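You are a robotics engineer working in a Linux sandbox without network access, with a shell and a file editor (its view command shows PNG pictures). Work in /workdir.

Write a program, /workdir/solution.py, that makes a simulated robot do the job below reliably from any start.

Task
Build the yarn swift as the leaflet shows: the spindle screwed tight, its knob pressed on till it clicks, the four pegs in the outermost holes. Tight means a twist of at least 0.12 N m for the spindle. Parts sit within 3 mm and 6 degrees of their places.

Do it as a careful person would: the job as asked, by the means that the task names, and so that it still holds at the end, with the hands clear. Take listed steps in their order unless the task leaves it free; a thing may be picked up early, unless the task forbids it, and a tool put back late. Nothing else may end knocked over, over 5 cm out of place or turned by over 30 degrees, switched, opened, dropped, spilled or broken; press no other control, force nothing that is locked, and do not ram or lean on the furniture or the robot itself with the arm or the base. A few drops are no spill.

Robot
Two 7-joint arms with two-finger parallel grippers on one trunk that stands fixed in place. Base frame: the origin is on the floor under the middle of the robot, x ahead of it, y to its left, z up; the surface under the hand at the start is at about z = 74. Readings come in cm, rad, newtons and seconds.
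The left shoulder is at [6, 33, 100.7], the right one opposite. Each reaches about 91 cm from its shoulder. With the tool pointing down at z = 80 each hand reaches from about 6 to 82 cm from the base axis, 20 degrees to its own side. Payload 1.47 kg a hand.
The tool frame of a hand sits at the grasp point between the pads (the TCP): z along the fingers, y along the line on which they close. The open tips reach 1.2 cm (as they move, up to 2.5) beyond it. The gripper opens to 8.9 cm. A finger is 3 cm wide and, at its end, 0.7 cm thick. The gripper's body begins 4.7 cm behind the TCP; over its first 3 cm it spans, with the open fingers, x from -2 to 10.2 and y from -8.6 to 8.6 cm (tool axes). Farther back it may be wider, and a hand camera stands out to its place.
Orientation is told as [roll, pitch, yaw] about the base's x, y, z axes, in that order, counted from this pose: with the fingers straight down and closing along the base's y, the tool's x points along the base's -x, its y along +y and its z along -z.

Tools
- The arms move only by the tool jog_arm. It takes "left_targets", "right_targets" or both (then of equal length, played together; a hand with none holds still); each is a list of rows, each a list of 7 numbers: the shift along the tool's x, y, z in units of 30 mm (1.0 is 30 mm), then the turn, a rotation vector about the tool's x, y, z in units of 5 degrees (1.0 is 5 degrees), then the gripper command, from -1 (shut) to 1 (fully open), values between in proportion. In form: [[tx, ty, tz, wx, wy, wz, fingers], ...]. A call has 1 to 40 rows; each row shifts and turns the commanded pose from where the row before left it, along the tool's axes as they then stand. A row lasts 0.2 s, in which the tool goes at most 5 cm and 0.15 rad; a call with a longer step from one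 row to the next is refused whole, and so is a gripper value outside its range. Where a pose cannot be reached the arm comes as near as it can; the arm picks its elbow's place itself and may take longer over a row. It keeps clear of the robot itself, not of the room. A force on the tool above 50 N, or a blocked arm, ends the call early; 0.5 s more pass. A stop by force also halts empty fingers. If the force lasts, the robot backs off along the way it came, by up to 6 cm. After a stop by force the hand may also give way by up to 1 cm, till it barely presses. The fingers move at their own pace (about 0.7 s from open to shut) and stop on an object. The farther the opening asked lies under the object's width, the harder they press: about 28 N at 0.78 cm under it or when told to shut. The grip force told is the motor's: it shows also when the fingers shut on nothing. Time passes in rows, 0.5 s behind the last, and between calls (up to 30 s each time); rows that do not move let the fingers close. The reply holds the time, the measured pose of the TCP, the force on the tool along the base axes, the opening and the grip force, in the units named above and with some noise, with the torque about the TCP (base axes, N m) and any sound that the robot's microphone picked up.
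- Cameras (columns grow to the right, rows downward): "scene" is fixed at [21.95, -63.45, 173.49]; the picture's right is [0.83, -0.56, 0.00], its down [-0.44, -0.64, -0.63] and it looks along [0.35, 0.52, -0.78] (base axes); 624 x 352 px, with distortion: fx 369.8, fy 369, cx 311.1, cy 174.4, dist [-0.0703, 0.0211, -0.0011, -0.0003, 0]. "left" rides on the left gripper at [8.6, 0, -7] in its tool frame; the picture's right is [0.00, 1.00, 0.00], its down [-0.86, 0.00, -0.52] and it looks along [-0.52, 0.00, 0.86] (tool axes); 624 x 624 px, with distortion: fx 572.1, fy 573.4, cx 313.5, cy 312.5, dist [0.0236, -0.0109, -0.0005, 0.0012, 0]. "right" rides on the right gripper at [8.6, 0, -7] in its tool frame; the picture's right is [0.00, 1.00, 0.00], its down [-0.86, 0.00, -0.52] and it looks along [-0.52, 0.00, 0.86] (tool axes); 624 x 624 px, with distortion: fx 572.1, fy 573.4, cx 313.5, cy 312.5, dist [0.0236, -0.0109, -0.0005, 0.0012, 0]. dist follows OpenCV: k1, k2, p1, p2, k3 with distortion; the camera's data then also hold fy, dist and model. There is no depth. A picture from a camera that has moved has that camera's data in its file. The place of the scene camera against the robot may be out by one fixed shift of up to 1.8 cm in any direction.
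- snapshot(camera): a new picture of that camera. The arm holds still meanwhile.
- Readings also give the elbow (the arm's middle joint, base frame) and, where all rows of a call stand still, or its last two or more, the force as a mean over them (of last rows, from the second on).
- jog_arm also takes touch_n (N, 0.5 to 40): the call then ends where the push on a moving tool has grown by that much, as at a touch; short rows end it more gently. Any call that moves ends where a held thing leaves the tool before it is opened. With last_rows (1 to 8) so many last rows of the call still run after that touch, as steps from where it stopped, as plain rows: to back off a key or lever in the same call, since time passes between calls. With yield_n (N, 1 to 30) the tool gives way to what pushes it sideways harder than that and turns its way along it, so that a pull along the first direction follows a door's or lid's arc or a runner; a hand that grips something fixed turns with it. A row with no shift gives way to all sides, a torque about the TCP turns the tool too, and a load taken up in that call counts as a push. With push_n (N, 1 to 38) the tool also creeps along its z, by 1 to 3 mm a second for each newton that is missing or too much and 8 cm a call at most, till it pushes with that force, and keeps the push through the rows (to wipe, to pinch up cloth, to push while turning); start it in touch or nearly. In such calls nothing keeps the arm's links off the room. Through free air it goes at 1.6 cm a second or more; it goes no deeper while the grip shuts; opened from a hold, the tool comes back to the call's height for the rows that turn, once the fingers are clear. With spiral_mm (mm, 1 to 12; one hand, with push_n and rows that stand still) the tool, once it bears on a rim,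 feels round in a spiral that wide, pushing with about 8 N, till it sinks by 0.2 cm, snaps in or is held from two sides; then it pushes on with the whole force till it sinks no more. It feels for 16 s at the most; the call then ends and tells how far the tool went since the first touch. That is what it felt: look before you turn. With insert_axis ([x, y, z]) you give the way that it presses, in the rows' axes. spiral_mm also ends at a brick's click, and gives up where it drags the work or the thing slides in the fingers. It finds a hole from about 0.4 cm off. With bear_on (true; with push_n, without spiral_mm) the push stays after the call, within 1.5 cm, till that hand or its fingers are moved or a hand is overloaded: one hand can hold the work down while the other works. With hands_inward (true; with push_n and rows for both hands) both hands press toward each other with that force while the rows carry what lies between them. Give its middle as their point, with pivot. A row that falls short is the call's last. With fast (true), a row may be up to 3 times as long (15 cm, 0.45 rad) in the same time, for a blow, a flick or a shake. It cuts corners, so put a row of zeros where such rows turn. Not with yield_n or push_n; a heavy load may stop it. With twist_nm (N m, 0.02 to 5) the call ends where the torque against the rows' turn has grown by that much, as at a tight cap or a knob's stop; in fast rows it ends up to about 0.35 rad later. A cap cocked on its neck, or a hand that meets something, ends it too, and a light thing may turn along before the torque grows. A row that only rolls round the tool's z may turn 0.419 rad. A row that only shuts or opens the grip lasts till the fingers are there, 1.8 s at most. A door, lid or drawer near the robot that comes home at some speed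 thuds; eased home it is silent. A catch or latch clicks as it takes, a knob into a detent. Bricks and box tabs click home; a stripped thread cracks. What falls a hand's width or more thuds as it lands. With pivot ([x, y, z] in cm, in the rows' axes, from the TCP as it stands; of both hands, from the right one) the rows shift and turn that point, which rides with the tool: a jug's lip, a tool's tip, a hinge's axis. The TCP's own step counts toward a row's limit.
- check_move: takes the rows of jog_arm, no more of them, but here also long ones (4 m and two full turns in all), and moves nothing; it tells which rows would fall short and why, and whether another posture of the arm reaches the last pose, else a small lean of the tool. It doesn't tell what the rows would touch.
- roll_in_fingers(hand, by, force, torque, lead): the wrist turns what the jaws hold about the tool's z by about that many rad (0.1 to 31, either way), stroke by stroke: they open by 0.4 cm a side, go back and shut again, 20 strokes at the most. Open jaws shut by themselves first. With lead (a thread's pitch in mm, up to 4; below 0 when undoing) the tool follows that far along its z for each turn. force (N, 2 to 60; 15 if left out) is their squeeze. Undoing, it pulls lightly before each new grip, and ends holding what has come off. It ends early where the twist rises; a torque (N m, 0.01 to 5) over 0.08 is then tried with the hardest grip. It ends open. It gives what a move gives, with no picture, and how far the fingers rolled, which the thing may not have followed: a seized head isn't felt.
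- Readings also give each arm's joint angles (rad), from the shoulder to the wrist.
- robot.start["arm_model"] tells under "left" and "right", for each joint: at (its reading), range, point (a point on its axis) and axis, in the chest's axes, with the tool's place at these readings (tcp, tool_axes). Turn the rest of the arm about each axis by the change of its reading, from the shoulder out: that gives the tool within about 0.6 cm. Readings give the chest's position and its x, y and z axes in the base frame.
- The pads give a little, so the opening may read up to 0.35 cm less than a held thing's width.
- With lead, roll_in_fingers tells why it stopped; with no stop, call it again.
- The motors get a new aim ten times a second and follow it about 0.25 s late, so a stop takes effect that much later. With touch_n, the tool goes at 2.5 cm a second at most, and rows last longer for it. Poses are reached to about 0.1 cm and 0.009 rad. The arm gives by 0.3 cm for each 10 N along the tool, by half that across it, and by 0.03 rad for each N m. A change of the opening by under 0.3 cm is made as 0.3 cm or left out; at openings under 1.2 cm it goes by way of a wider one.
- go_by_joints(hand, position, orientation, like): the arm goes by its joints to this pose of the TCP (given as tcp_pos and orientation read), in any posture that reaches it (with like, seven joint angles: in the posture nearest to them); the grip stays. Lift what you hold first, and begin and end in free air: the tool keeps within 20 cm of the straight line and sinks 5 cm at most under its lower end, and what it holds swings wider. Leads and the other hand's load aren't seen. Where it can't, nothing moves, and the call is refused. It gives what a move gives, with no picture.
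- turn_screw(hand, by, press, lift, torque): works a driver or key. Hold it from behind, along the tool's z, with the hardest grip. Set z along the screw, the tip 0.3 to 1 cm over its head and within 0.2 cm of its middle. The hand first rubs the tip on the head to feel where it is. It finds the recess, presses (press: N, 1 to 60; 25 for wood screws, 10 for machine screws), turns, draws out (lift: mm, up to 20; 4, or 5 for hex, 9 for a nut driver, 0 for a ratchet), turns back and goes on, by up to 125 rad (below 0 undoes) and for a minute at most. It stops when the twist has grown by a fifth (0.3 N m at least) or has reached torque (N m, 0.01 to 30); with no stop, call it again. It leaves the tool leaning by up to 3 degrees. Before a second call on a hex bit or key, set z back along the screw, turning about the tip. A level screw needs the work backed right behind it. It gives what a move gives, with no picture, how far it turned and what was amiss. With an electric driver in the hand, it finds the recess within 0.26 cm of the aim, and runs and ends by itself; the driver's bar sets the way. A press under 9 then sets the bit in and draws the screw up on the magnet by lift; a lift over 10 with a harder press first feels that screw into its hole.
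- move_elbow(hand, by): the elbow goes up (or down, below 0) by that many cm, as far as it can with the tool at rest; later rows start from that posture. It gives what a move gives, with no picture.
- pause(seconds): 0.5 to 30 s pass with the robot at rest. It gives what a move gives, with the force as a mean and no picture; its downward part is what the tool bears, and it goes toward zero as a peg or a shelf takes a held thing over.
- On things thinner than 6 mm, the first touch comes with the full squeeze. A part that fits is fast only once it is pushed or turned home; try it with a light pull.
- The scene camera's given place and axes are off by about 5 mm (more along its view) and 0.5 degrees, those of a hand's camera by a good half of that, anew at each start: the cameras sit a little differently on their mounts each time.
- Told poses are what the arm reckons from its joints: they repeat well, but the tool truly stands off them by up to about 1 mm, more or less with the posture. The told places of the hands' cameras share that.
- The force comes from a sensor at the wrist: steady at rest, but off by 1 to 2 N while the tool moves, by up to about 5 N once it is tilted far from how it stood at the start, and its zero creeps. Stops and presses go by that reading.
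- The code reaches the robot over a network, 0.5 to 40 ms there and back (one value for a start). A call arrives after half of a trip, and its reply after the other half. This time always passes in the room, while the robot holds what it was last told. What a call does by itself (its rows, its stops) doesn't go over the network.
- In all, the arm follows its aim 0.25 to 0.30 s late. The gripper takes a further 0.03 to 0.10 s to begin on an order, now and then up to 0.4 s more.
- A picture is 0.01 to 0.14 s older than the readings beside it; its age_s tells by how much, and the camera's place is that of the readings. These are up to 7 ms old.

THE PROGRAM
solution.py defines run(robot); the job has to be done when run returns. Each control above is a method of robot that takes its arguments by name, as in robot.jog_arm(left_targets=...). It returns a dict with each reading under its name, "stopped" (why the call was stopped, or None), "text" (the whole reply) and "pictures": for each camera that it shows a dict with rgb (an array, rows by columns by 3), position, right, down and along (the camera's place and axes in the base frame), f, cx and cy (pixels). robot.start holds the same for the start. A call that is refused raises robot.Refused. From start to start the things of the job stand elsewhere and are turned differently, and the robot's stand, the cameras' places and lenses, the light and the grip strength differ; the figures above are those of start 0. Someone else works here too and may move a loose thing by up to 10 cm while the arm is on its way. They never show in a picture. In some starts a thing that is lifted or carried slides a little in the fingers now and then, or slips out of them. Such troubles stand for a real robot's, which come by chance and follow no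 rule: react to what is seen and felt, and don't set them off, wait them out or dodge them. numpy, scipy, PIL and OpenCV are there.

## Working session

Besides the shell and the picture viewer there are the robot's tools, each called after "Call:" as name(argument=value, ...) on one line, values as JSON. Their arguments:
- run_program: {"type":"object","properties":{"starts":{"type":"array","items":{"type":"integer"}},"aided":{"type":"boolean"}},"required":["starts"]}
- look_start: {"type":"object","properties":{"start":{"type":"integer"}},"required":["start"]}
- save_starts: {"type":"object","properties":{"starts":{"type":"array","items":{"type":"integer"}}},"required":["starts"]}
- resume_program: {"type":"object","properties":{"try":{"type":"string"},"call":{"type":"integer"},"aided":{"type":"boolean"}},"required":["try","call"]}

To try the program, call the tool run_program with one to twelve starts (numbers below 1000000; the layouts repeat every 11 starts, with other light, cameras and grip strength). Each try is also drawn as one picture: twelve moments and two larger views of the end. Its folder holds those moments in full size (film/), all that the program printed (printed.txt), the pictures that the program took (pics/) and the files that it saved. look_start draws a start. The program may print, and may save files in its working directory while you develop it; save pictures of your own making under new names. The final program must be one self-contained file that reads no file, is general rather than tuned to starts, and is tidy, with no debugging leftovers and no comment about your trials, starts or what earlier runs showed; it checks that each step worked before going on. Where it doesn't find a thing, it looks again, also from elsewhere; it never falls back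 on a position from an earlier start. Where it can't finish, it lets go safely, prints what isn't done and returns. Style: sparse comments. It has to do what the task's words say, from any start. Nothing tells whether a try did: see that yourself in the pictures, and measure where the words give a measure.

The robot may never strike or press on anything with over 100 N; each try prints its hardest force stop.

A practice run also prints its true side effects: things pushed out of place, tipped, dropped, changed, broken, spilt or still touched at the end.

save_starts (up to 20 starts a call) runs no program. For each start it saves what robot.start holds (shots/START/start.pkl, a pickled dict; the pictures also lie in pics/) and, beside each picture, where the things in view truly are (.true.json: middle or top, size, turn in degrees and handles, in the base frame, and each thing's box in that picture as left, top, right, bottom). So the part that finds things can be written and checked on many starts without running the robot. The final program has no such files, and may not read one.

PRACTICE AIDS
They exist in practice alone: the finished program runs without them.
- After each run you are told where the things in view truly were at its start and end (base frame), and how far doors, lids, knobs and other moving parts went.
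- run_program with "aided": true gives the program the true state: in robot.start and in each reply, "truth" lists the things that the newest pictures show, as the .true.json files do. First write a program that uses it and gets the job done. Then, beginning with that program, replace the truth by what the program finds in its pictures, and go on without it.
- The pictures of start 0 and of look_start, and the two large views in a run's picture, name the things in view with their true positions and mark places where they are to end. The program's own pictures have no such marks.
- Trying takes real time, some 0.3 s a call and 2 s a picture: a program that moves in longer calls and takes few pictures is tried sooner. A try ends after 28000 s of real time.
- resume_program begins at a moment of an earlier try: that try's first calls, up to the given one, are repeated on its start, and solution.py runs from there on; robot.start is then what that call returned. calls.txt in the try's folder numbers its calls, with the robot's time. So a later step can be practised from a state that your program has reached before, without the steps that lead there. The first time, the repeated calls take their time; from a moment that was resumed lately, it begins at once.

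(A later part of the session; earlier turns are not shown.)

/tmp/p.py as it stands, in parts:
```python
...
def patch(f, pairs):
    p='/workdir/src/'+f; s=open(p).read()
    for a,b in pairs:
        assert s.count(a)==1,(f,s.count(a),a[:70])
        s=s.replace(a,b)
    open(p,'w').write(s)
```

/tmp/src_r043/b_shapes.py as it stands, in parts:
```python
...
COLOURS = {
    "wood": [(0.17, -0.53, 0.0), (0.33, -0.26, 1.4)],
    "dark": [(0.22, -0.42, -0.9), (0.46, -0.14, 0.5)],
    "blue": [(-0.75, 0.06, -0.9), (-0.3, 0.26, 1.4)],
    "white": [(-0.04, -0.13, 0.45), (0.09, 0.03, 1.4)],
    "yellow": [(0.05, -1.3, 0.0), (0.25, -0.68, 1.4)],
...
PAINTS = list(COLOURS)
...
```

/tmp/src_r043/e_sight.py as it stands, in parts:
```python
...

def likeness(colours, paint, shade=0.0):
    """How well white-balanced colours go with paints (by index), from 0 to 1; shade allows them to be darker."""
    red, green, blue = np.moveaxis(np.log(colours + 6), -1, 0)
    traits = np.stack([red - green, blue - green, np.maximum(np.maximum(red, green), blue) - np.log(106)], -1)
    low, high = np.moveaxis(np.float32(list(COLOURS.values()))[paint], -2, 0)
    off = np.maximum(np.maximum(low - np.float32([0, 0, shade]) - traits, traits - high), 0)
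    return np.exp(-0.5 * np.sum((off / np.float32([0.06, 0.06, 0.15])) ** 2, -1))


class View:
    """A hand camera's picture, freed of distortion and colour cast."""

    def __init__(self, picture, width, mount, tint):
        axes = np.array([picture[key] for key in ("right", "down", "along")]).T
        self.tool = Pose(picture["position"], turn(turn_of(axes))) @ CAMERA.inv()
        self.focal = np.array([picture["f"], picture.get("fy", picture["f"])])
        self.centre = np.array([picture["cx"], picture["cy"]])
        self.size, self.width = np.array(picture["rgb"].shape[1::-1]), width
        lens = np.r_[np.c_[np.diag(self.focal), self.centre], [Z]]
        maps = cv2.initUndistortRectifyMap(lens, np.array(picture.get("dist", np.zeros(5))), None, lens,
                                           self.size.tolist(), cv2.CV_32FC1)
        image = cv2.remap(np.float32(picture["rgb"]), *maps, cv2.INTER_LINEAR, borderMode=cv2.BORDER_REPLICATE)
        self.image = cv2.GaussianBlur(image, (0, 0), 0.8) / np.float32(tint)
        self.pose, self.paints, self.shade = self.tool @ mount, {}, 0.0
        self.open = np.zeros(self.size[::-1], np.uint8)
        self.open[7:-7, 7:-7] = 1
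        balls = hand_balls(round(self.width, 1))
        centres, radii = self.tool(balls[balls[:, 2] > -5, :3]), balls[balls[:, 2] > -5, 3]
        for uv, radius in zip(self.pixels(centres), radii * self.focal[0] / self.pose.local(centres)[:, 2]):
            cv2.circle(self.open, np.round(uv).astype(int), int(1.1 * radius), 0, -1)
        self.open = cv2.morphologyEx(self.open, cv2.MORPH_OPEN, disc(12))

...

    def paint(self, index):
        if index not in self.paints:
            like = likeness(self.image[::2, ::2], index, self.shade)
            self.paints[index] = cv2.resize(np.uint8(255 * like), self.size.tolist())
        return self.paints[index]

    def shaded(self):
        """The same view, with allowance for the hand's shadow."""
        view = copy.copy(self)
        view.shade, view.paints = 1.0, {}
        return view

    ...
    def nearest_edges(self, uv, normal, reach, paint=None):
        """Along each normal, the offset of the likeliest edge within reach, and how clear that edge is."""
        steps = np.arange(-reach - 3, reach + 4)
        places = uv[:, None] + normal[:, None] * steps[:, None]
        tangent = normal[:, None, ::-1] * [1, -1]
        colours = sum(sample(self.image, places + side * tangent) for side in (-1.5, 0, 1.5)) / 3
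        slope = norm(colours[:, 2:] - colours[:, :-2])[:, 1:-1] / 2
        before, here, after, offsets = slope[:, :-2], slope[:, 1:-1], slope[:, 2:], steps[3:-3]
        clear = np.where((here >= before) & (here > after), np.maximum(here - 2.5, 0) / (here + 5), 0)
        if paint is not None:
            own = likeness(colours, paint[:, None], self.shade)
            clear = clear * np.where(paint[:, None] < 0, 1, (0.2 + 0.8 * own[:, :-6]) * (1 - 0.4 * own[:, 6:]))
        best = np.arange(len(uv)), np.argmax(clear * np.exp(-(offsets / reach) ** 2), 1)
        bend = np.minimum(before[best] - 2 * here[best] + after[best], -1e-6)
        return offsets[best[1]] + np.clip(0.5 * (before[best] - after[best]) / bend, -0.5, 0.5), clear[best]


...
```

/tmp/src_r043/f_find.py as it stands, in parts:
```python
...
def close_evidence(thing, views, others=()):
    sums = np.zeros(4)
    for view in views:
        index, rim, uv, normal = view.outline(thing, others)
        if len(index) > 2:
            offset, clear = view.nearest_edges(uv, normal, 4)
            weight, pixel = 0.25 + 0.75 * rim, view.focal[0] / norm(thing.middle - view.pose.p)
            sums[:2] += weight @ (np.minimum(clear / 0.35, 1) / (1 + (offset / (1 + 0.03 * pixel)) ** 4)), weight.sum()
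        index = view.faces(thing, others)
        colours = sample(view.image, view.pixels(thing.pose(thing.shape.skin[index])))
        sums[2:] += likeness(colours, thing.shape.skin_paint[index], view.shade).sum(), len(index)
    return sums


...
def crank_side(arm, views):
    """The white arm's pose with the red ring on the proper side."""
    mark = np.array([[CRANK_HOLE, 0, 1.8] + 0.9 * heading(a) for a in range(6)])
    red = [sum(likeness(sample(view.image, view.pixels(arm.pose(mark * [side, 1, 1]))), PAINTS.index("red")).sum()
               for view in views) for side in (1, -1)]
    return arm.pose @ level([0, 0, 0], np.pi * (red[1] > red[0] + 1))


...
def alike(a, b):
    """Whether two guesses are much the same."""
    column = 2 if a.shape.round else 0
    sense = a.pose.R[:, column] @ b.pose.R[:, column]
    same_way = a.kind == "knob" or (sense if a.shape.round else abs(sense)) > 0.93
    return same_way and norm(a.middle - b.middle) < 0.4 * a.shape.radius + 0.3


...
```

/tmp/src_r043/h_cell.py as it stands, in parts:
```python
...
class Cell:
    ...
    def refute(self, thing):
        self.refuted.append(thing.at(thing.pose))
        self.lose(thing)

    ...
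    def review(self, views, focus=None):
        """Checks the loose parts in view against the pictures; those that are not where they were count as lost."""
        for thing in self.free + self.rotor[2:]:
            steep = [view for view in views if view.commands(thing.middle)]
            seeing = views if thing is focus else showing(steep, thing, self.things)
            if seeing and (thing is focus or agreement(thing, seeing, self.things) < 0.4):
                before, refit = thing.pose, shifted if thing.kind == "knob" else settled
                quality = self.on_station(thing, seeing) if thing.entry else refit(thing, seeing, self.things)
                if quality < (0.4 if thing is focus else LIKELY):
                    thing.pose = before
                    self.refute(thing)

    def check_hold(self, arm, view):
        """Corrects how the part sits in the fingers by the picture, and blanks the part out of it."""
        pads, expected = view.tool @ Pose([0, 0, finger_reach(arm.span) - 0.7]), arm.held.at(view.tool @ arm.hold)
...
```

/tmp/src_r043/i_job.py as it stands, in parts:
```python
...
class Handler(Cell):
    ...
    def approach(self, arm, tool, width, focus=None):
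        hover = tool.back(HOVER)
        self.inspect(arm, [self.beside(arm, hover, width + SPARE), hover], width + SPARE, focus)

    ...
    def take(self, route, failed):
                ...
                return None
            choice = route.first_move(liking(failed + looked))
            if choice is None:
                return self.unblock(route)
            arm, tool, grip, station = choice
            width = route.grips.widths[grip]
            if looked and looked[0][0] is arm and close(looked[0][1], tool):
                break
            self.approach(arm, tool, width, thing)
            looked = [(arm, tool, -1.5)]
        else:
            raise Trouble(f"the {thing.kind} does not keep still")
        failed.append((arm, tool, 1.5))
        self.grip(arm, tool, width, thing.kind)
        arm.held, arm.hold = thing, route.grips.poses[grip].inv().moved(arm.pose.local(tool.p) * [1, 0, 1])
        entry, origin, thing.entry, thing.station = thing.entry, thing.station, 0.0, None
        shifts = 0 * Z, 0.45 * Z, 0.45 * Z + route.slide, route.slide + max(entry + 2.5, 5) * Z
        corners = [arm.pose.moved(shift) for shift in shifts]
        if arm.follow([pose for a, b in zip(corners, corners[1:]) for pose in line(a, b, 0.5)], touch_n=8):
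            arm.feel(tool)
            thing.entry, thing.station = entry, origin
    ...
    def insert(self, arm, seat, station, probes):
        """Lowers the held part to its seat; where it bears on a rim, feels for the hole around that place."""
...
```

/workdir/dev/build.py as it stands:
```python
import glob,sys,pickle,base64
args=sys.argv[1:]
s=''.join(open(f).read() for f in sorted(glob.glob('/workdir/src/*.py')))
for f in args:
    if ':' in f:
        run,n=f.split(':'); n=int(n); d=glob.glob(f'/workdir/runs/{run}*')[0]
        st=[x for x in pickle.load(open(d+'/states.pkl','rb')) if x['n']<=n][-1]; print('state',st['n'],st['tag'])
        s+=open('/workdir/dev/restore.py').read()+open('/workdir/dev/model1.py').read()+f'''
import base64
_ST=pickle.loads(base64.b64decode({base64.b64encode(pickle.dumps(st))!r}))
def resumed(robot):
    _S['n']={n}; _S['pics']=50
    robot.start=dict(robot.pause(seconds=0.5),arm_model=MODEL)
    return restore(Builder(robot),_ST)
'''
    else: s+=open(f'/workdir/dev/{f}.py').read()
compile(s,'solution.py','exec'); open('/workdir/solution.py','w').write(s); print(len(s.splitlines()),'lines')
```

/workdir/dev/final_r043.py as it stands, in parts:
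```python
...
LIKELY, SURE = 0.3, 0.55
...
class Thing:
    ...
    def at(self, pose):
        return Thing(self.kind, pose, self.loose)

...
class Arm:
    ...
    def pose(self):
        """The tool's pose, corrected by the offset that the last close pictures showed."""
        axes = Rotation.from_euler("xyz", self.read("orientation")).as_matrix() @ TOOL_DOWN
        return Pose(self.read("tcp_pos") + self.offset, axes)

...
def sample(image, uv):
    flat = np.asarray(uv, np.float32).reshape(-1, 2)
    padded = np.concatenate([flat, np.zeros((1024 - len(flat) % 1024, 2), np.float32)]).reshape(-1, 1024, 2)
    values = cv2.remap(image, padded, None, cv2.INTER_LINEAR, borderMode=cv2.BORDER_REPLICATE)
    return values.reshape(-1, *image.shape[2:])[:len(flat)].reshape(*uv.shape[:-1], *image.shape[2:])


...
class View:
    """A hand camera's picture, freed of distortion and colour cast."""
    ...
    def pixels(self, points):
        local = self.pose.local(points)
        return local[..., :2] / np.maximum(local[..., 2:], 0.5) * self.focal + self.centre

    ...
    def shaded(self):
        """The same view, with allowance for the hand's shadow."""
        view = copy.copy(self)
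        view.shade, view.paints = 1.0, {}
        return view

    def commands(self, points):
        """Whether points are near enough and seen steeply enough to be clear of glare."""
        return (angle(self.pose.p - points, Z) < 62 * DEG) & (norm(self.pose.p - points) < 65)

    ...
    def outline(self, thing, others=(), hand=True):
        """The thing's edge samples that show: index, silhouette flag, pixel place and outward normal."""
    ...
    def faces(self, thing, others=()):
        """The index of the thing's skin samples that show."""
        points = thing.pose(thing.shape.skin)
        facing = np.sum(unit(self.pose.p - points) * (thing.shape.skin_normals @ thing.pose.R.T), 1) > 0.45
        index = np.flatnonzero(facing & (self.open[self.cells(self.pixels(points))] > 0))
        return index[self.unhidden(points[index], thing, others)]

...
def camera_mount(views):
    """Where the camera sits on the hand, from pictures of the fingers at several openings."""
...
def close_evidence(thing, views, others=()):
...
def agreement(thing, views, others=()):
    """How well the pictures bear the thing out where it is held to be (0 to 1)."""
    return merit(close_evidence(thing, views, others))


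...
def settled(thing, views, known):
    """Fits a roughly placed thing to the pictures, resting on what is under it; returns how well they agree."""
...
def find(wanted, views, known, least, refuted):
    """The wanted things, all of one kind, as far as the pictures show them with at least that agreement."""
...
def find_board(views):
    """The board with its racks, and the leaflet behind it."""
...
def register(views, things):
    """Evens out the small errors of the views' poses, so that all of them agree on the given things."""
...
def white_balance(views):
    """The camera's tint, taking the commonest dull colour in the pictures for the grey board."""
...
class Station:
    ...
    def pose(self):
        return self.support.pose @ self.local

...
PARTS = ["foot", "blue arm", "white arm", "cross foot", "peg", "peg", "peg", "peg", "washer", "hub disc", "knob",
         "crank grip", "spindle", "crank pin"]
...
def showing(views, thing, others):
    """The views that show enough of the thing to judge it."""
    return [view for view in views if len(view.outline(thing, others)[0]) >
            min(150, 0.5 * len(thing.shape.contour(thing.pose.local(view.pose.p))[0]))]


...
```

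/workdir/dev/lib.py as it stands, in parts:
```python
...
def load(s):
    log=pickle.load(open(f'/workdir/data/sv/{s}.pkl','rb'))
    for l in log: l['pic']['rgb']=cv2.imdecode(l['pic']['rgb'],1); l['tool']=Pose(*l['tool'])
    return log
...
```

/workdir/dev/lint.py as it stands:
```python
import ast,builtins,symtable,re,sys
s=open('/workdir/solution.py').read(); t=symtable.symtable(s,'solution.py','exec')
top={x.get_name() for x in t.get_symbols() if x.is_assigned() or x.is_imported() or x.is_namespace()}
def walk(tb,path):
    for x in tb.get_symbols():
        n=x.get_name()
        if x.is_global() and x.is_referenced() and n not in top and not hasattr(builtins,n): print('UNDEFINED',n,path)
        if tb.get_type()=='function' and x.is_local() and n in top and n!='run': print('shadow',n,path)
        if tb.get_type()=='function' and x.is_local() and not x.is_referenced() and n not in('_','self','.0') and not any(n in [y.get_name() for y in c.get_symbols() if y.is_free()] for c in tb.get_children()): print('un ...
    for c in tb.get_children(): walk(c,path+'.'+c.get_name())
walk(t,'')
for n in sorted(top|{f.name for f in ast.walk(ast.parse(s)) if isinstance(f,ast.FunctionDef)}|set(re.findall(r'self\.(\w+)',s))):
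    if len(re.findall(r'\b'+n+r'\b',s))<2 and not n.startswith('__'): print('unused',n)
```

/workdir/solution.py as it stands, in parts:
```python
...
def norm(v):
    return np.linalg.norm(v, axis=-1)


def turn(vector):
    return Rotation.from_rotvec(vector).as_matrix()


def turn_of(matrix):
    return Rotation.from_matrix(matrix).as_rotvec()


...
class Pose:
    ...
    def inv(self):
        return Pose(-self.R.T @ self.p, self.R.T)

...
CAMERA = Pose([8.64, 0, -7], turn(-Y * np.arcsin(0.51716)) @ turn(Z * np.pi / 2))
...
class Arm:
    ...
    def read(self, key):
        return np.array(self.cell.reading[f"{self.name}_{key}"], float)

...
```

```bash
cd /workdir && cat > dev/t50.py <<'EOF'
exec(open('/workdir/dev/lib.py').read())
import json
HUB={3:7,4:2,5:12,6:-3,7:12,8:12,9:-3,10:7,0:-3,1:-3,2:-3}
for d in sorted(glob.glob(f'/workdir/runs/{sys.argv[1]}*'),key=lambda d:int(d.split('start')[1])):
    s=int(d.split('start')[1]); hub=np.array([65,HUB[s%11],0]); seq=[]
    for f in sorted(glob.glob(d+'/pics/*.json'),key=lambda f:int(os.path.basename(f).split('_')[0])):
        if 'scene' in f or 'true' in f: continue
        j=json.load(open(f)); j=j.get('camera',j)
        tool=Pose(j['position'],turn(turn_of(np.array([j[k] for k in('right','down','along')]).T)))@CAMERA.inv()
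        seq.append((int(os.path.basename(f).split('_')[0]),tool))
    out=[]
    for n,t in seq[18:]:
        p=t.p+t.axis*3; r=(p-hub)[:2]
        if p[2]>96: c='^'
        elif p[2]>82 and norm(r)<2.5: c='H'
        elif p[2]>84 and norm(r-[-4.2,-4.2])<2.8: c='c'
        elif p[2]>84 and norm(np.abs(r)-11)<4.5: c='1234'[(r[0]>0)*2+(r[1]>0)]
        else: c='.'
        out.append(c)
    print(s,''.join(out))
EOF
OMP_NUM_THREADS=1 python3 dev/t50.py 043; echo; OMP_NUM_THREADS=1 python3 dev/t50.py 040 | grep -E "^(80|81|84|86|90) "; cmp solution.py runs/043_start101/solution.py && echo same; grep -n "#" solution.py | grep -v "# -----" | cut -c1-150
```

```text
91 ^^^^^.............H.H........HH.............HH.....H..2..2....^^^......HHH.3......444...111...333...2.2...c.c...c.c^^^^
92 ^^^^^^^^^^^^^^.............H.H........HH.............HH......HHH...444...111...333...2.2..Hc.c...c.c^^^^
93 ^^..................H........HH.............HH......HHH.4.444...111.1...222....^^^........3.3...c.c..Hc.c^^^^..^^^^
94 ^^3.3.........3...3...........H.c.c....HH..^^^..^^^..^^^..^^^..^^^.............HH......HHH...4.4...111...333............^^^........222..Hc.c..Hc.c^^^^
95 ^^^^^^^^^^^^^^.......^^^..^^^..^^^..^^^...H.....1..HH.............HH......HHH.3.444...333...222...1.1..^^^..Hc.c...c.c^^^^
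96 ^^..........1..H...^^^.......HH.............HH......HHH...444...3.3...111........2.2..Hc.c..Hc.c^^^^
97 ^^........H.c.c....HH.....44...........H.......H.HHH...444...111...222...333..Hc.c..Hc.c^^^^
98 ^^.............H........HH..................HH..............HHH...444...333...111...222..HcHc.c...c.c^^^^..^^^^
99 ^^....................H.c.c.1..HH.............HH...........2....^^^......HHH...4.4...333...111...222..Hc.c..Hc.c^^^^
100 ^^^^^.............H.c.c....HH..^^^..^^^.......^^^........HH......HHH3..4.4...111..^^^..^^^..^^^...2.2........333..Hc.c..Hc.c^^^^
101 ^^.............H.c.c....HH............^^^...HH......HHH...444...111...3.3........2.2...c.c..Hc.c^^^^

80 ^^.............H........HH.............HH.....H..2..2....^^^......HHH.3......444...111...333...2.2...c.c...c.c^^^^
81 ^^..................H........HH.............HH......HHH...4.444........444...111...333...222..Hc.c...c.c^^^^
84 ^^^^^^^^^^^^^^........H.......1....HH.............HH......HHH.3.444...111...3.3...222...c.c...c.c^^^^^^^.....^^^...4.4^^^^
86 ^^........H.c.c....HH.....44...........H.......HHH...444...111...222...333..Hc.c..Hc.c^^^^
90 ^^.............H.c.c......HH.............HH......HHH...4.4...111...1.1...3.3........2.2..Hc.c..Hc.c^^^^
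same
287:# The least and the most of log(red / green), log(blue / green) and log brightness against the grey board.
896:# Slacks for a fit: along x, y, z (cm) and about them (rad).
900:# The tilts, in degrees, at which round parts come to rest on level ground, and against something.
1064:    # In a hole the knob stays much as it was laid; on level ground it stands upright or rolls well over.
1230:# Where on the pads a part is held: offset across the fingers, distance from their tips, and cost.
1235:# For each part: (x, z) of the contact, width there, the tool's angles to the part's axis, pads, and cost.
1693:                # The base cannot rise, nor the rotor leave its hub: what looks like that is the arm's error.
1716:        # A slide along the line of sight hardly shows, so only slides across it, down, or out of the fingers are tried.
```

```bash
cd /workdir && cat > dev/t51.py <<'EOF'
import sys,glob,os,cv2,numpy as np
ims=[]
for a in sys.argv[1:]:
    run,idx=a.split(':'); d=glob.glob(f'/workdir/runs/{run}')[0]
    F=sorted((f for f in glob.glob(d+'/pics/*.png') if 'scene' not in f),key=lambda f:int(os.path.basename(f).split('_')[0]))[18:]
    for i in map(int,idx.split(',')):
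        im=cv2.resize(cv2.imread(F[i]),(416,416),interpolation=cv2.INTER_AREA); cv2.putText(im,run[-2:]+' '+os.path.basename(F[i]),(4,16),0,.6,(0,255,255),2); ims.append(im)
ims+=[ims[0]*0]*(-len(ims)%3); cv2.imwrite('/tmp/a.png',np.vstack([np.hstack(ims[i:i+3]) for i in range(0,len(ims),3)]))
EOF
python3 dev/t51.py 043_start94:41,42,43 043_start95:19,20,21
```

```text
(no output)
```

View /tmp/a.png

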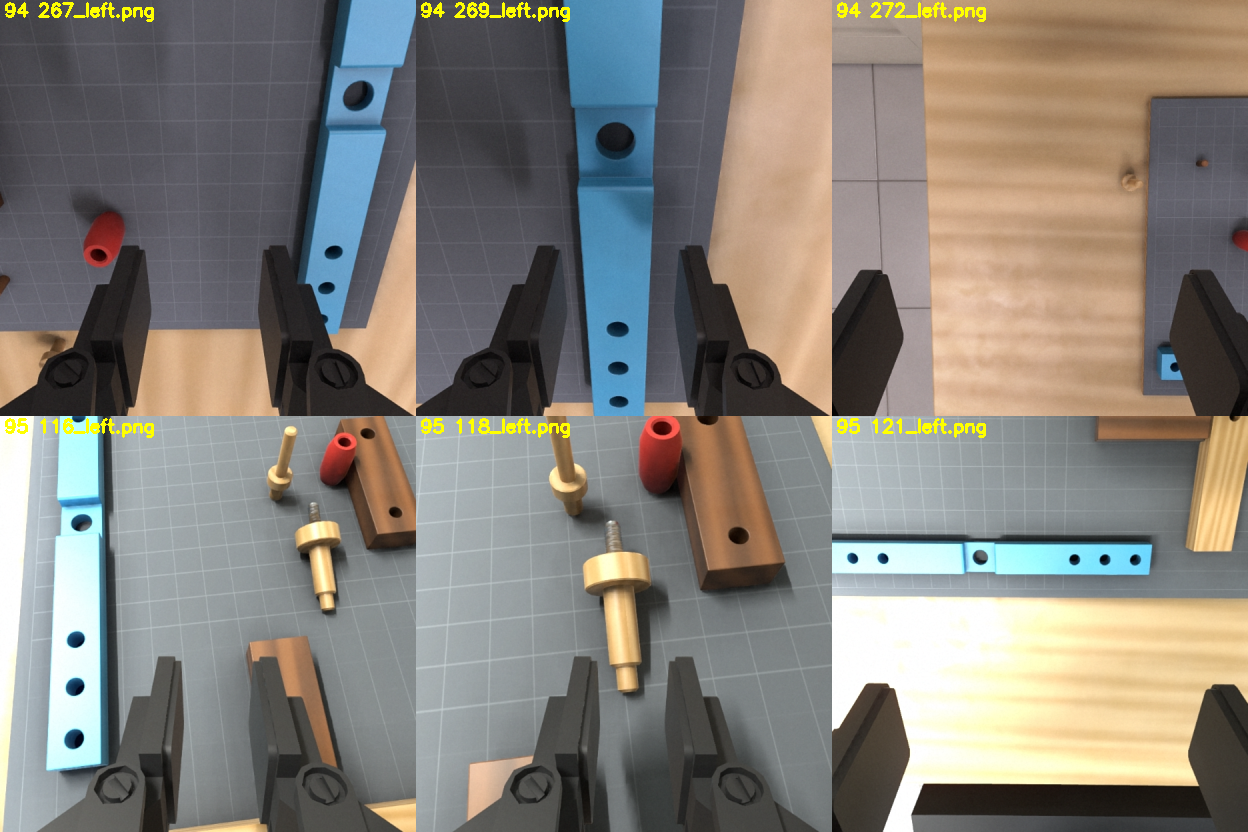

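```bash
cd /workdir
cat > dev/t52.py <<'EOF'
exec(open('/workdir/dev/lib.py').read())
import json
def pics(run):
    d=glob.glob(f'/workdir/runs/{run}')[0]; out=[]
    for f in sorted(glob.glob(d+'/pics/*.json'),key=lambda f:int(os.path.basename(f).split('_')[0])):
        if 'scene' in f or 'true' in f or os.path.basename(f).startswith('000'): continue
        j=json.load(open(f)); j=dict(j.get('camera',j)); j['rgb']=cv2.imread(f[:-4]+'png')[...,::-1].copy()
        out.append((int(os.path.basename(f).split('_')[0]),'left' if 'left' in os.path.basename(f) else 'right',j))
    return out
def survey(P):
    cal,V={},[]
    for k,h in enumerate(('left','right')):
        S=[p[2] for p in P[9*k:9*k+9]]
        mount=camera_mount([View(p,w,CAMERA,np.ones(3)) for p,w in zip(S[:4],(8.88,6.6,4.4,2.2))])
        S=S[:1]+S[4:]; tint=white_balance([View(p,8.88,mount,np.ones(3)) for p in S]); cal[h]=mount,tint
        V+=[View(p,8.88,mount,tint) for p in S]
    known=find_board(V); register(V,known)
    for kind in dict.fromkeys(PARTS): known+=find([Thing(kind,Pose([62,0,74]))]*PARTS.count(kind),V,known,SURE,[])
    return cal,V,known
if __name__=='__main__':
  for run,ns,w,kind in (('043_start94',(267,269),3.9,'crank pin'),('043_start95',(116,118),2.3,'blue arm')):
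    P=pics(run); cal,V,known=survey(P); print(run,'tint',cal['left'][1],[t.kind for t in known if t.loose])
    views=[View(p,w,*cal[h]) for n,h,p in P if n in ns]
    for t in known:
        if t.kind!=kind: continue
        steep=[v.shaded() for v in views if v.commands(t.middle)]; seeing=showing(steep,t,known)
        print(t.kind,t.middle,'survey q',round(agreement(t,V,known),2),'views',len(seeing),[len(v.outline(t,known)[0]) for v in views],'sums',close_evidence(t,steep,known),'q',round(agreement(t,steep,known),2))
        c=t.at(t.pose); print(' settled',round(settled(c,steep,[k for k in known if k is not t]),2))
        for v in steep:
            i=v.faces(t,known)
            if len(i):
                col=sample(v.image,v.pixels(t.pose(t.shape.skin[i]))); r,g,b=np.log(col+6).T
                print(' raw',np.median(col*cal['left'][1],0),'traits',np.median(r-g).round(2),np.median(b-g).round(2),np.median(np.max([r,g,b],0)-np.log(106)).round(2))
EOF
OMP_NUM_THREADS=1 python3 dev/t52.py
```

```text
043_start94 tint [0.94 0.93 1.02] ['foot', 'blue arm', 'white arm', 'cross foot', 'peg', 'peg', 'peg', 'peg', 'washer', 'hub disc', 'knob', 'crank grip', 'spindle', 'crank pin']
crank pin [72.91 40.42 77.1 ] survey q 0.66 views 1 [100, 0] sums [39.87 89.5  33.6  66.  ] q 0.21
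 settled 0.22
 raw [45.89 37.26 35.21] traits 0.2 -0.22 -0.66
043_start95 tint [1.24 1.31 1.33] ['foot', 'blue arm', 'white arm', 'peg', 'peg', 'peg', 'peg', 'washer', 'hub disc', 'knob', 'crank grip', 'spindle', 'crank pin']
blue arm [52.38 34.33 75.8 ] survey q 0.58 views 1 [462, 0] sums [ 82.58 344.25  46.84 235.  ] q 0.06
 settled 0.25
 raw [204.42 254.43 254.53] traits -0.16 -0.01 0.64
```

```bash
cd /workdir && cat > /tmp/fix5.py <<'EOF'
import sys; sys.path.insert(0,'/tmp')
from p import patch
s=open('/workdir/src/e_sight.py').read()
old=s[s.index('def likeness('):s.index('class View:')]
patch('e_sight.py',[
(old,''),
("""        self.pose, self.paints, self.shade = self.tool @ mount, {}, 0.0
""","""        self.pose, self.paints, self.shade, self.ceiling = self.tool @ mount, {}, 0.0, np.inf
        self.tint = np.float32(tint)
"""),
("""    def paint(self, index):
        if index not in self.paints:
            like = likeness(self.image[::2, ::2], index, self.shade)
""",'''    def likeness(self, colours, paint):
        """How well colours of this picture go with paints (by index), from 0 to 1."""
        seen, clipped = np.log(colours + 6), colours > self.ceiling
        utmost = seen + np.float32(0.35) * (clipped & ~clipped.all(-1, keepdims=True))
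        brightness = seen.max(-1, keepdims=True) - np.log(106)
        least = np.concatenate([seen[..., ::2] - utmost[..., 1:2], brightness], -1)
        most = np.concatenate([utmost[..., ::2] - seen[..., 1:2], brightness + self.shade], -1)
        low, high = np.moveaxis(np.float32(list(COLOURS.values()))[paint], -2, 0)
        off = np.maximum(np.maximum(low - most, least - high), 0)
        return np.exp(-0.5 * np.sum((off / np.float32([0.06, 0.06, 0.15])) ** 2, -1))

    def paint(self, index):
        if index not in self.paints:
            like = self.likeness(self.image[::2, ::2], index)
'''),
('''        """The same view, with allowance for the hand's shadow."""
        view = copy.copy(self)
        view.shade, view.paints = 1.0, {}
''','''        """The same view, with allowance for the hand's shadow and for overexposed colours."""
        view = copy.copy(self)
        view.shade, view.ceiling, view.paints = 1.0, 247 / self.tint, {}
'''),
("likeness(colours, paint[:, None], self.shade)","self.likeness(colours, paint[:, None])"),
])
patch('f_find.py',[
("likeness(colours, thing.shape.skin_paint[index], view.shade)","view.likeness(colours, thing.shape.skin_paint[index])"),
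("""    red = [sum(likeness(sample(view.image, view.pixels(arm.pose(mark * [side, 1, 1]))), PAINTS.index("red")).sum()
               for view in views) for side in (1, -1)]
""","""    red = [sum(view.likeness(sample(view.image, view.pixels(points)), PAINTS.index("red")).sum() for view in views)
           for points in (arm.pose(mark), arm.pose(mark * [-1, 1, 1]))]
"""),
])
patch('h_cell.py',[
("""                    thing.pose = before
                    self.refute(thing)
""","""                    thing.pose = before
                    found_again = any(other.kind == thing.kind and alike(thing, other) for other in self.refuted)
                    if thing is focus or not found_again:
                        self.refute(thing)
"""),
])
patch('i_job.py',[
("""            self.approach(arm, tool, width, thing)
            looked = [(arm, tool, -1.5)]
""","""            self.approach(arm, tool, width, thing)
            looked = [(arm, tool, -1.5)]
            if thing in self.lost:
                failed.append((arm, tool, 1.5))
"""),
])
EOF
python3 /tmp/fix5.py && grep -n "likeness" src/*.py | cut -c1-110; awk 'length>120 {print FILENAME": "FNR": "length}' src/*.py; sed -n '/^class View/,/def pixels/p' src/e_sight.py | sed -n 12,18p; OMP_NUM_THREADS=1 python3 dev/t52.py; (OMP_NUM_THREADS=1 python3 dev/t24.py 11 15)
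```

```text
src/e_sight.py:51:    def likeness(self, colours, paint):
src/e_sight.py:64:            like = self.likeness(self.image[::2, ::2], index)
src/e_sight.py:155:            own = self.likeness(colours, paint[:, None])
src/f_find.py:51:        sums[2:] += view.likeness(colours, thing.shape.skin_paint[index]).sum(), len(index)
src/f_find.py:191:    red = [sum(view.likeness(sample(view.image, view.pixels(points)), PAINTS.index("red")).s
                                           self.size.tolist(), cv2.CV_32FC1)
        image = cv2.remap(np.float32(picture["rgb"]), *maps, cv2.INTER_LINEAR, borderMode=cv2.BORDER_REPLICATE)
        self.image = cv2.GaussianBlur(image, (0, 0), 0.8) / np.float32(tint)
        self.pose, self.paints, self.shade, self.ceiling = self.tool @ mount, {}, 0.0, np.inf
        self.tint = np.float32(tint)
        self.open = np.zeros(self.size[::-1], np.uint8)
        self.open[7:-7, 7:-7] = 1
043_start94 tint [0.94 0.93 1.02] ['foot', 'blue arm', 'white arm', 'cross foot', 'peg', 'peg', 'peg', 'peg', 'washer', 'hub disc', 'knob', 'crank grip', 'spindle', 'crank pin']
crank pin [72.91 40.42 77.1 ] survey q 0.66 views 1 [100, 0] sums [39.87 89.5  33.6  66.  ] q 0.21
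 settled 0.22
 raw [45.89 37.26 35.21] traits 0.2 -0.22 -0.66
043_start95 tint [1.24 1.31 1.33] ['foot', 'blue arm', 'white arm', 'peg', 'peg', 'peg', 'peg', 'washer', 'hub disc', 'knob', 'crank grip', 'spindle', 'crank pin']
blue arm [52.38 34.33 75.8 ] survey q 0.58 views 1 [462, 0] sums [ 82.58 344.25 209.77 235.  ] q 0.21
 settled 0.77
 raw [204.42 254.43 254.53] traits -0.16 -0.01 0.64
11: knob q0.66 e0.05 t143/143 48s
15: knob q0.83 e0.06 t0/0 45s
```

```bash
cd /workdir && python3 dev/build.py && python3 dev/lint.py | grep -v -E "shadow (i|x|y|side|radius) |unused local"; python3 dev/build.py wrap
```

```text
2322 lines
2410 lines
```

Call:
run_program(starts=[94,95])

```text
start 94: the program ran to its end; ended at 1137 s after 586 calls; force stops 0; side effects: none; picture: runs/044_start94/film.png
truly, at the start (base frame, cm): cross foot middle [62.5, 25.0, 76.1], turned -90.0 degrees; glide washer middle [72.6, 4.0, 75.3], turned 91.0 degrees; blue swift arm middle [52.5, 19.5, 75.8], turned -90.0 degrees; white swift arm middle [57.2, -42.4, 75.8], turned -95.0 degrees; hub disc middle [70.6, -28.0, 75.3], turned -9.0 degrees; skein peg middle [74.3, -3.1, 79.7], turned 101.0 degrees; skein peg middle [64.8, -23.3, 76.2], turned -13.0 degrees; skein peg middle [81.6, -27.3, 79.7], turned 1.0 degrees; skein peg middle [82.6, -43.4, 78.8], turned -15.0 degrees; crank pin middle [73.0, 40.3, 77.1], turned -8.0 degrees; crank grip middle [66.7, 27.7, 76.7], turned -175.0 degrees; spindle middle [72.6, -9.5, 76.1], turned -64.0 degrees; spindle knob middle [66.9, -42.2, 76.1], turned 17.0 degrees; swift foot middle [65.0, -3.0, 76.1], turned -90.0 degrees; swift work board middle [65.0, -3.0, 75.4], turned -90.0 degrees
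truly, at the end (base frame, cm): cross foot middle [65.1, -3.1, 76.1], turned 179.0 degrees; glide washer middle [65.2, -3.1, 78.9], turned 80.0 degrees; blue swift arm middle [65.2, -3.0, 80.2], turned -46.0 degrees; white swift arm middle [65.2, -3.0, 80.2], turned -135.0 degrees; hub disc middle [65.2, -3.1, 81.5], turned 19.0 degrees; skein peg middle [54.2, -13.9, 84.3], turned 23.0 degrees; skein peg middle [76.0, -14.2, 84.3], turned -2.0 degrees; crank pin middle [60.9, -7.3, 82.6], turned -55.0 degrees; crank grip middle [60.9, -7.3, 83.7], turned 141.0 degrees; spindle knob middle [65.2, -3.0, 83.2], turned 62.0 degrees
Trying again: the fingers did not close on the hub disc as planned.
Trying again: the peg left the fingers.
The yarn swift is built.
calls 586 real 2082 cpu 160

start 95: the program ran to its end; ended at 1171 s after 590 calls; force stops 0; side effects: none; picture: runs/044_start95/film.png
truly, at the start (base frame, cm): cross foot middle [66.7, 53.1, 76.0], turned -138.0 degrees; glide washer middle [61.6, -4.1, 75.8], turned 147.0 degrees; blue swift arm middle [52.5, 34.5, 75.8], turned -90.0 degrees; white swift arm middle [52.5, -10.5, 75.8], turned -90.0 degrees; hub disc middle [81.9, -25.3, 75.3], turned 146.0 degrees; skein peg middle [73.6, -2.2, 79.7], turned -179.0 degrees; skein peg middle [60.9, -19.1, 79.7], turned 11.0 degrees; skein peg middle [81.4, -18.1, 79.7], turned 100.0 degrees; skein peg middle [71.4, -16.3, 79.7], turned -10.0 degrees; crank pin middle [67.4, 36.0, 78.0], turned 155.0 degrees; crank grip middle [72.1, 37.3, 76.7], turned -74.0 degrees; spindle middle [69.8, 29.4, 76.2], turned -97.0 degrees; spindle knob middle [63.8, -27.6, 76.1], turned -7.0 degrees; swift foot middle [65.0, 12.0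, 76.1], turned -90.0 degrees; swift work board middle [65.0, 12.0, 75.4], turned -90.0 degrees
truly, at the end (base frame, cm): cross foot middle [64.9, 11.7, 76.1], turned 179.0 degrees; blue swift arm middle [64.9, 11.7, 80.2], turned 134.0 degrees; white swift arm middle [64.9, 11.7, 80.2], turned -134.0 degrees; hub disc middle [64.9, 11.7, 81.5], turned 164.0 degrees; skein peg middle [75.8, 22.8, 84.3], turned -171.0 degrees; skein peg middle [54.1, 0.6, 84.3], turned 33.0 degrees; skein peg middle [75.8, 0.6, 84.3], turned 117.0 degrees; skein peg middle [54.1, 22.8, 84.3], turned 28.0 degrees; crank pin middle [60.7, 7.4, 82.6], turned 133.0 degrees; crank grip middle [60.7, 7.4, 83.7], turned -105.0 degrees; spindle knob middle [64.9, 11.7, 83.2], turned 11.0 degrees
The yarn swift is built.
calls 590 real 2494 cpu 197
```

```bash
cd /workdir && python3 dev/build.py && OMP_NUM_THREADS=1 python3 dev/t50.py 044; python3 dev/sum.py 044 | cut -c1-200
```

```text
2322 lines
94 ^^3.3...............H.c.c....HH..^^^.................HH......HHH...4.4...111...333..^^^........222..Hc.c..Hc.c^^^^
95 ^^^^^^^^^^^^^^........H........HH.............HH......HHH.3.444...111...222...3.3..Hc.c..Hc.c^^^^..^^^^
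== 044_start94
 cross_foot#39 peg#39 spindle#79vtttttttTT washer#179 blue_arm#198 white_arm#227 hub_disc#250 knob#283! peg#318 peg#350 peg#384 peg#419v crank_pin#492 crank_grip#528
#68 233s   hold cross foot mid [ 0.06 -0.01  0.4 ] origin [-0.05 -0.01  0.39] rot [-0.  -5.3 -0.2] q0.74
#202 LOSE crank pin [72.88 40.45 77.1 ]
#208 FOUND crank pin [72.81 40.41 77.1 ] tilt 0 q0.60
#239 1011s   hold white arm mid [-0.   -0.    0.35] origin [-0.04 -0.    0.35] rot [-0.  -2.6 -0. ] q0.69
#260 TROUBLE in grip : the fingers did not close on the hub disc as planned
#264 LOSE hub disc [ 70.36 -27.92 75.3 ]
#264 FOUND hub disc [ 67.84 -33.04 75.31] tilt 0 q0.59
#289 EXAMINED [ 66.66 -42.09 76.04]
#431 LOSE peg [ 65.65 -22.35 83.1 ]
#431 TROUBLE in glide : the peg left the fingers
#437 FOUND peg [ 67.6 -22.33 75.99] tilt 92 q0.81
#583 trued True foot [64.97 -3.01 74.9 ] -90.7 facing -90.0 rotor -46.0 []
#586 2082s END pics 130 cpu 160
== 044_start95
 cross_foot#67 spindle#90tttttttTT washer#171 blue_arm#190s white_arm#212 hub_disc#233 knob#257/3! peg#301 peg#368 peg#416 peg#448 crank_pin#482 crank_grip#520
#67 FOUND cross foot [66.53 53.06 75.97] tilt 4 q0.41
#94 LOSE spindle [69.75 29.34 76.19]
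#94 FOUND spindle [69.11 29.42 76.21] tilt 103 q0.66
#102 441s   hold spindle mid [-0.01  0.    0.18] origin [-0.02  0.01  0.2 ] rot [-0.1 -0.3  0.1] q0.71
#263 EXAMINED [ 63.88 -27.68 76.04]
#571 SWIVEL blue arm -5.378952015699701
#581 trued False foot [64.9 11.72 74.89] -90.9 facing -89.9 rotor -46.2 []
#589 trued True foot [64.9 11.69 74.89] -91.0 facing -89.9 rotor -45.6 []
#590 2494s END pics 119 cpu 197
```

```bash
cd /workdir && python3 dev/build.py && cp solution.py dev/final_r045.py && md5sum solution.py && grep -c "_log\|pickle" solution.py
```

```text
2322 lines
876440680b97122b34cdeded1f4fe7a3  solution.py
0
```

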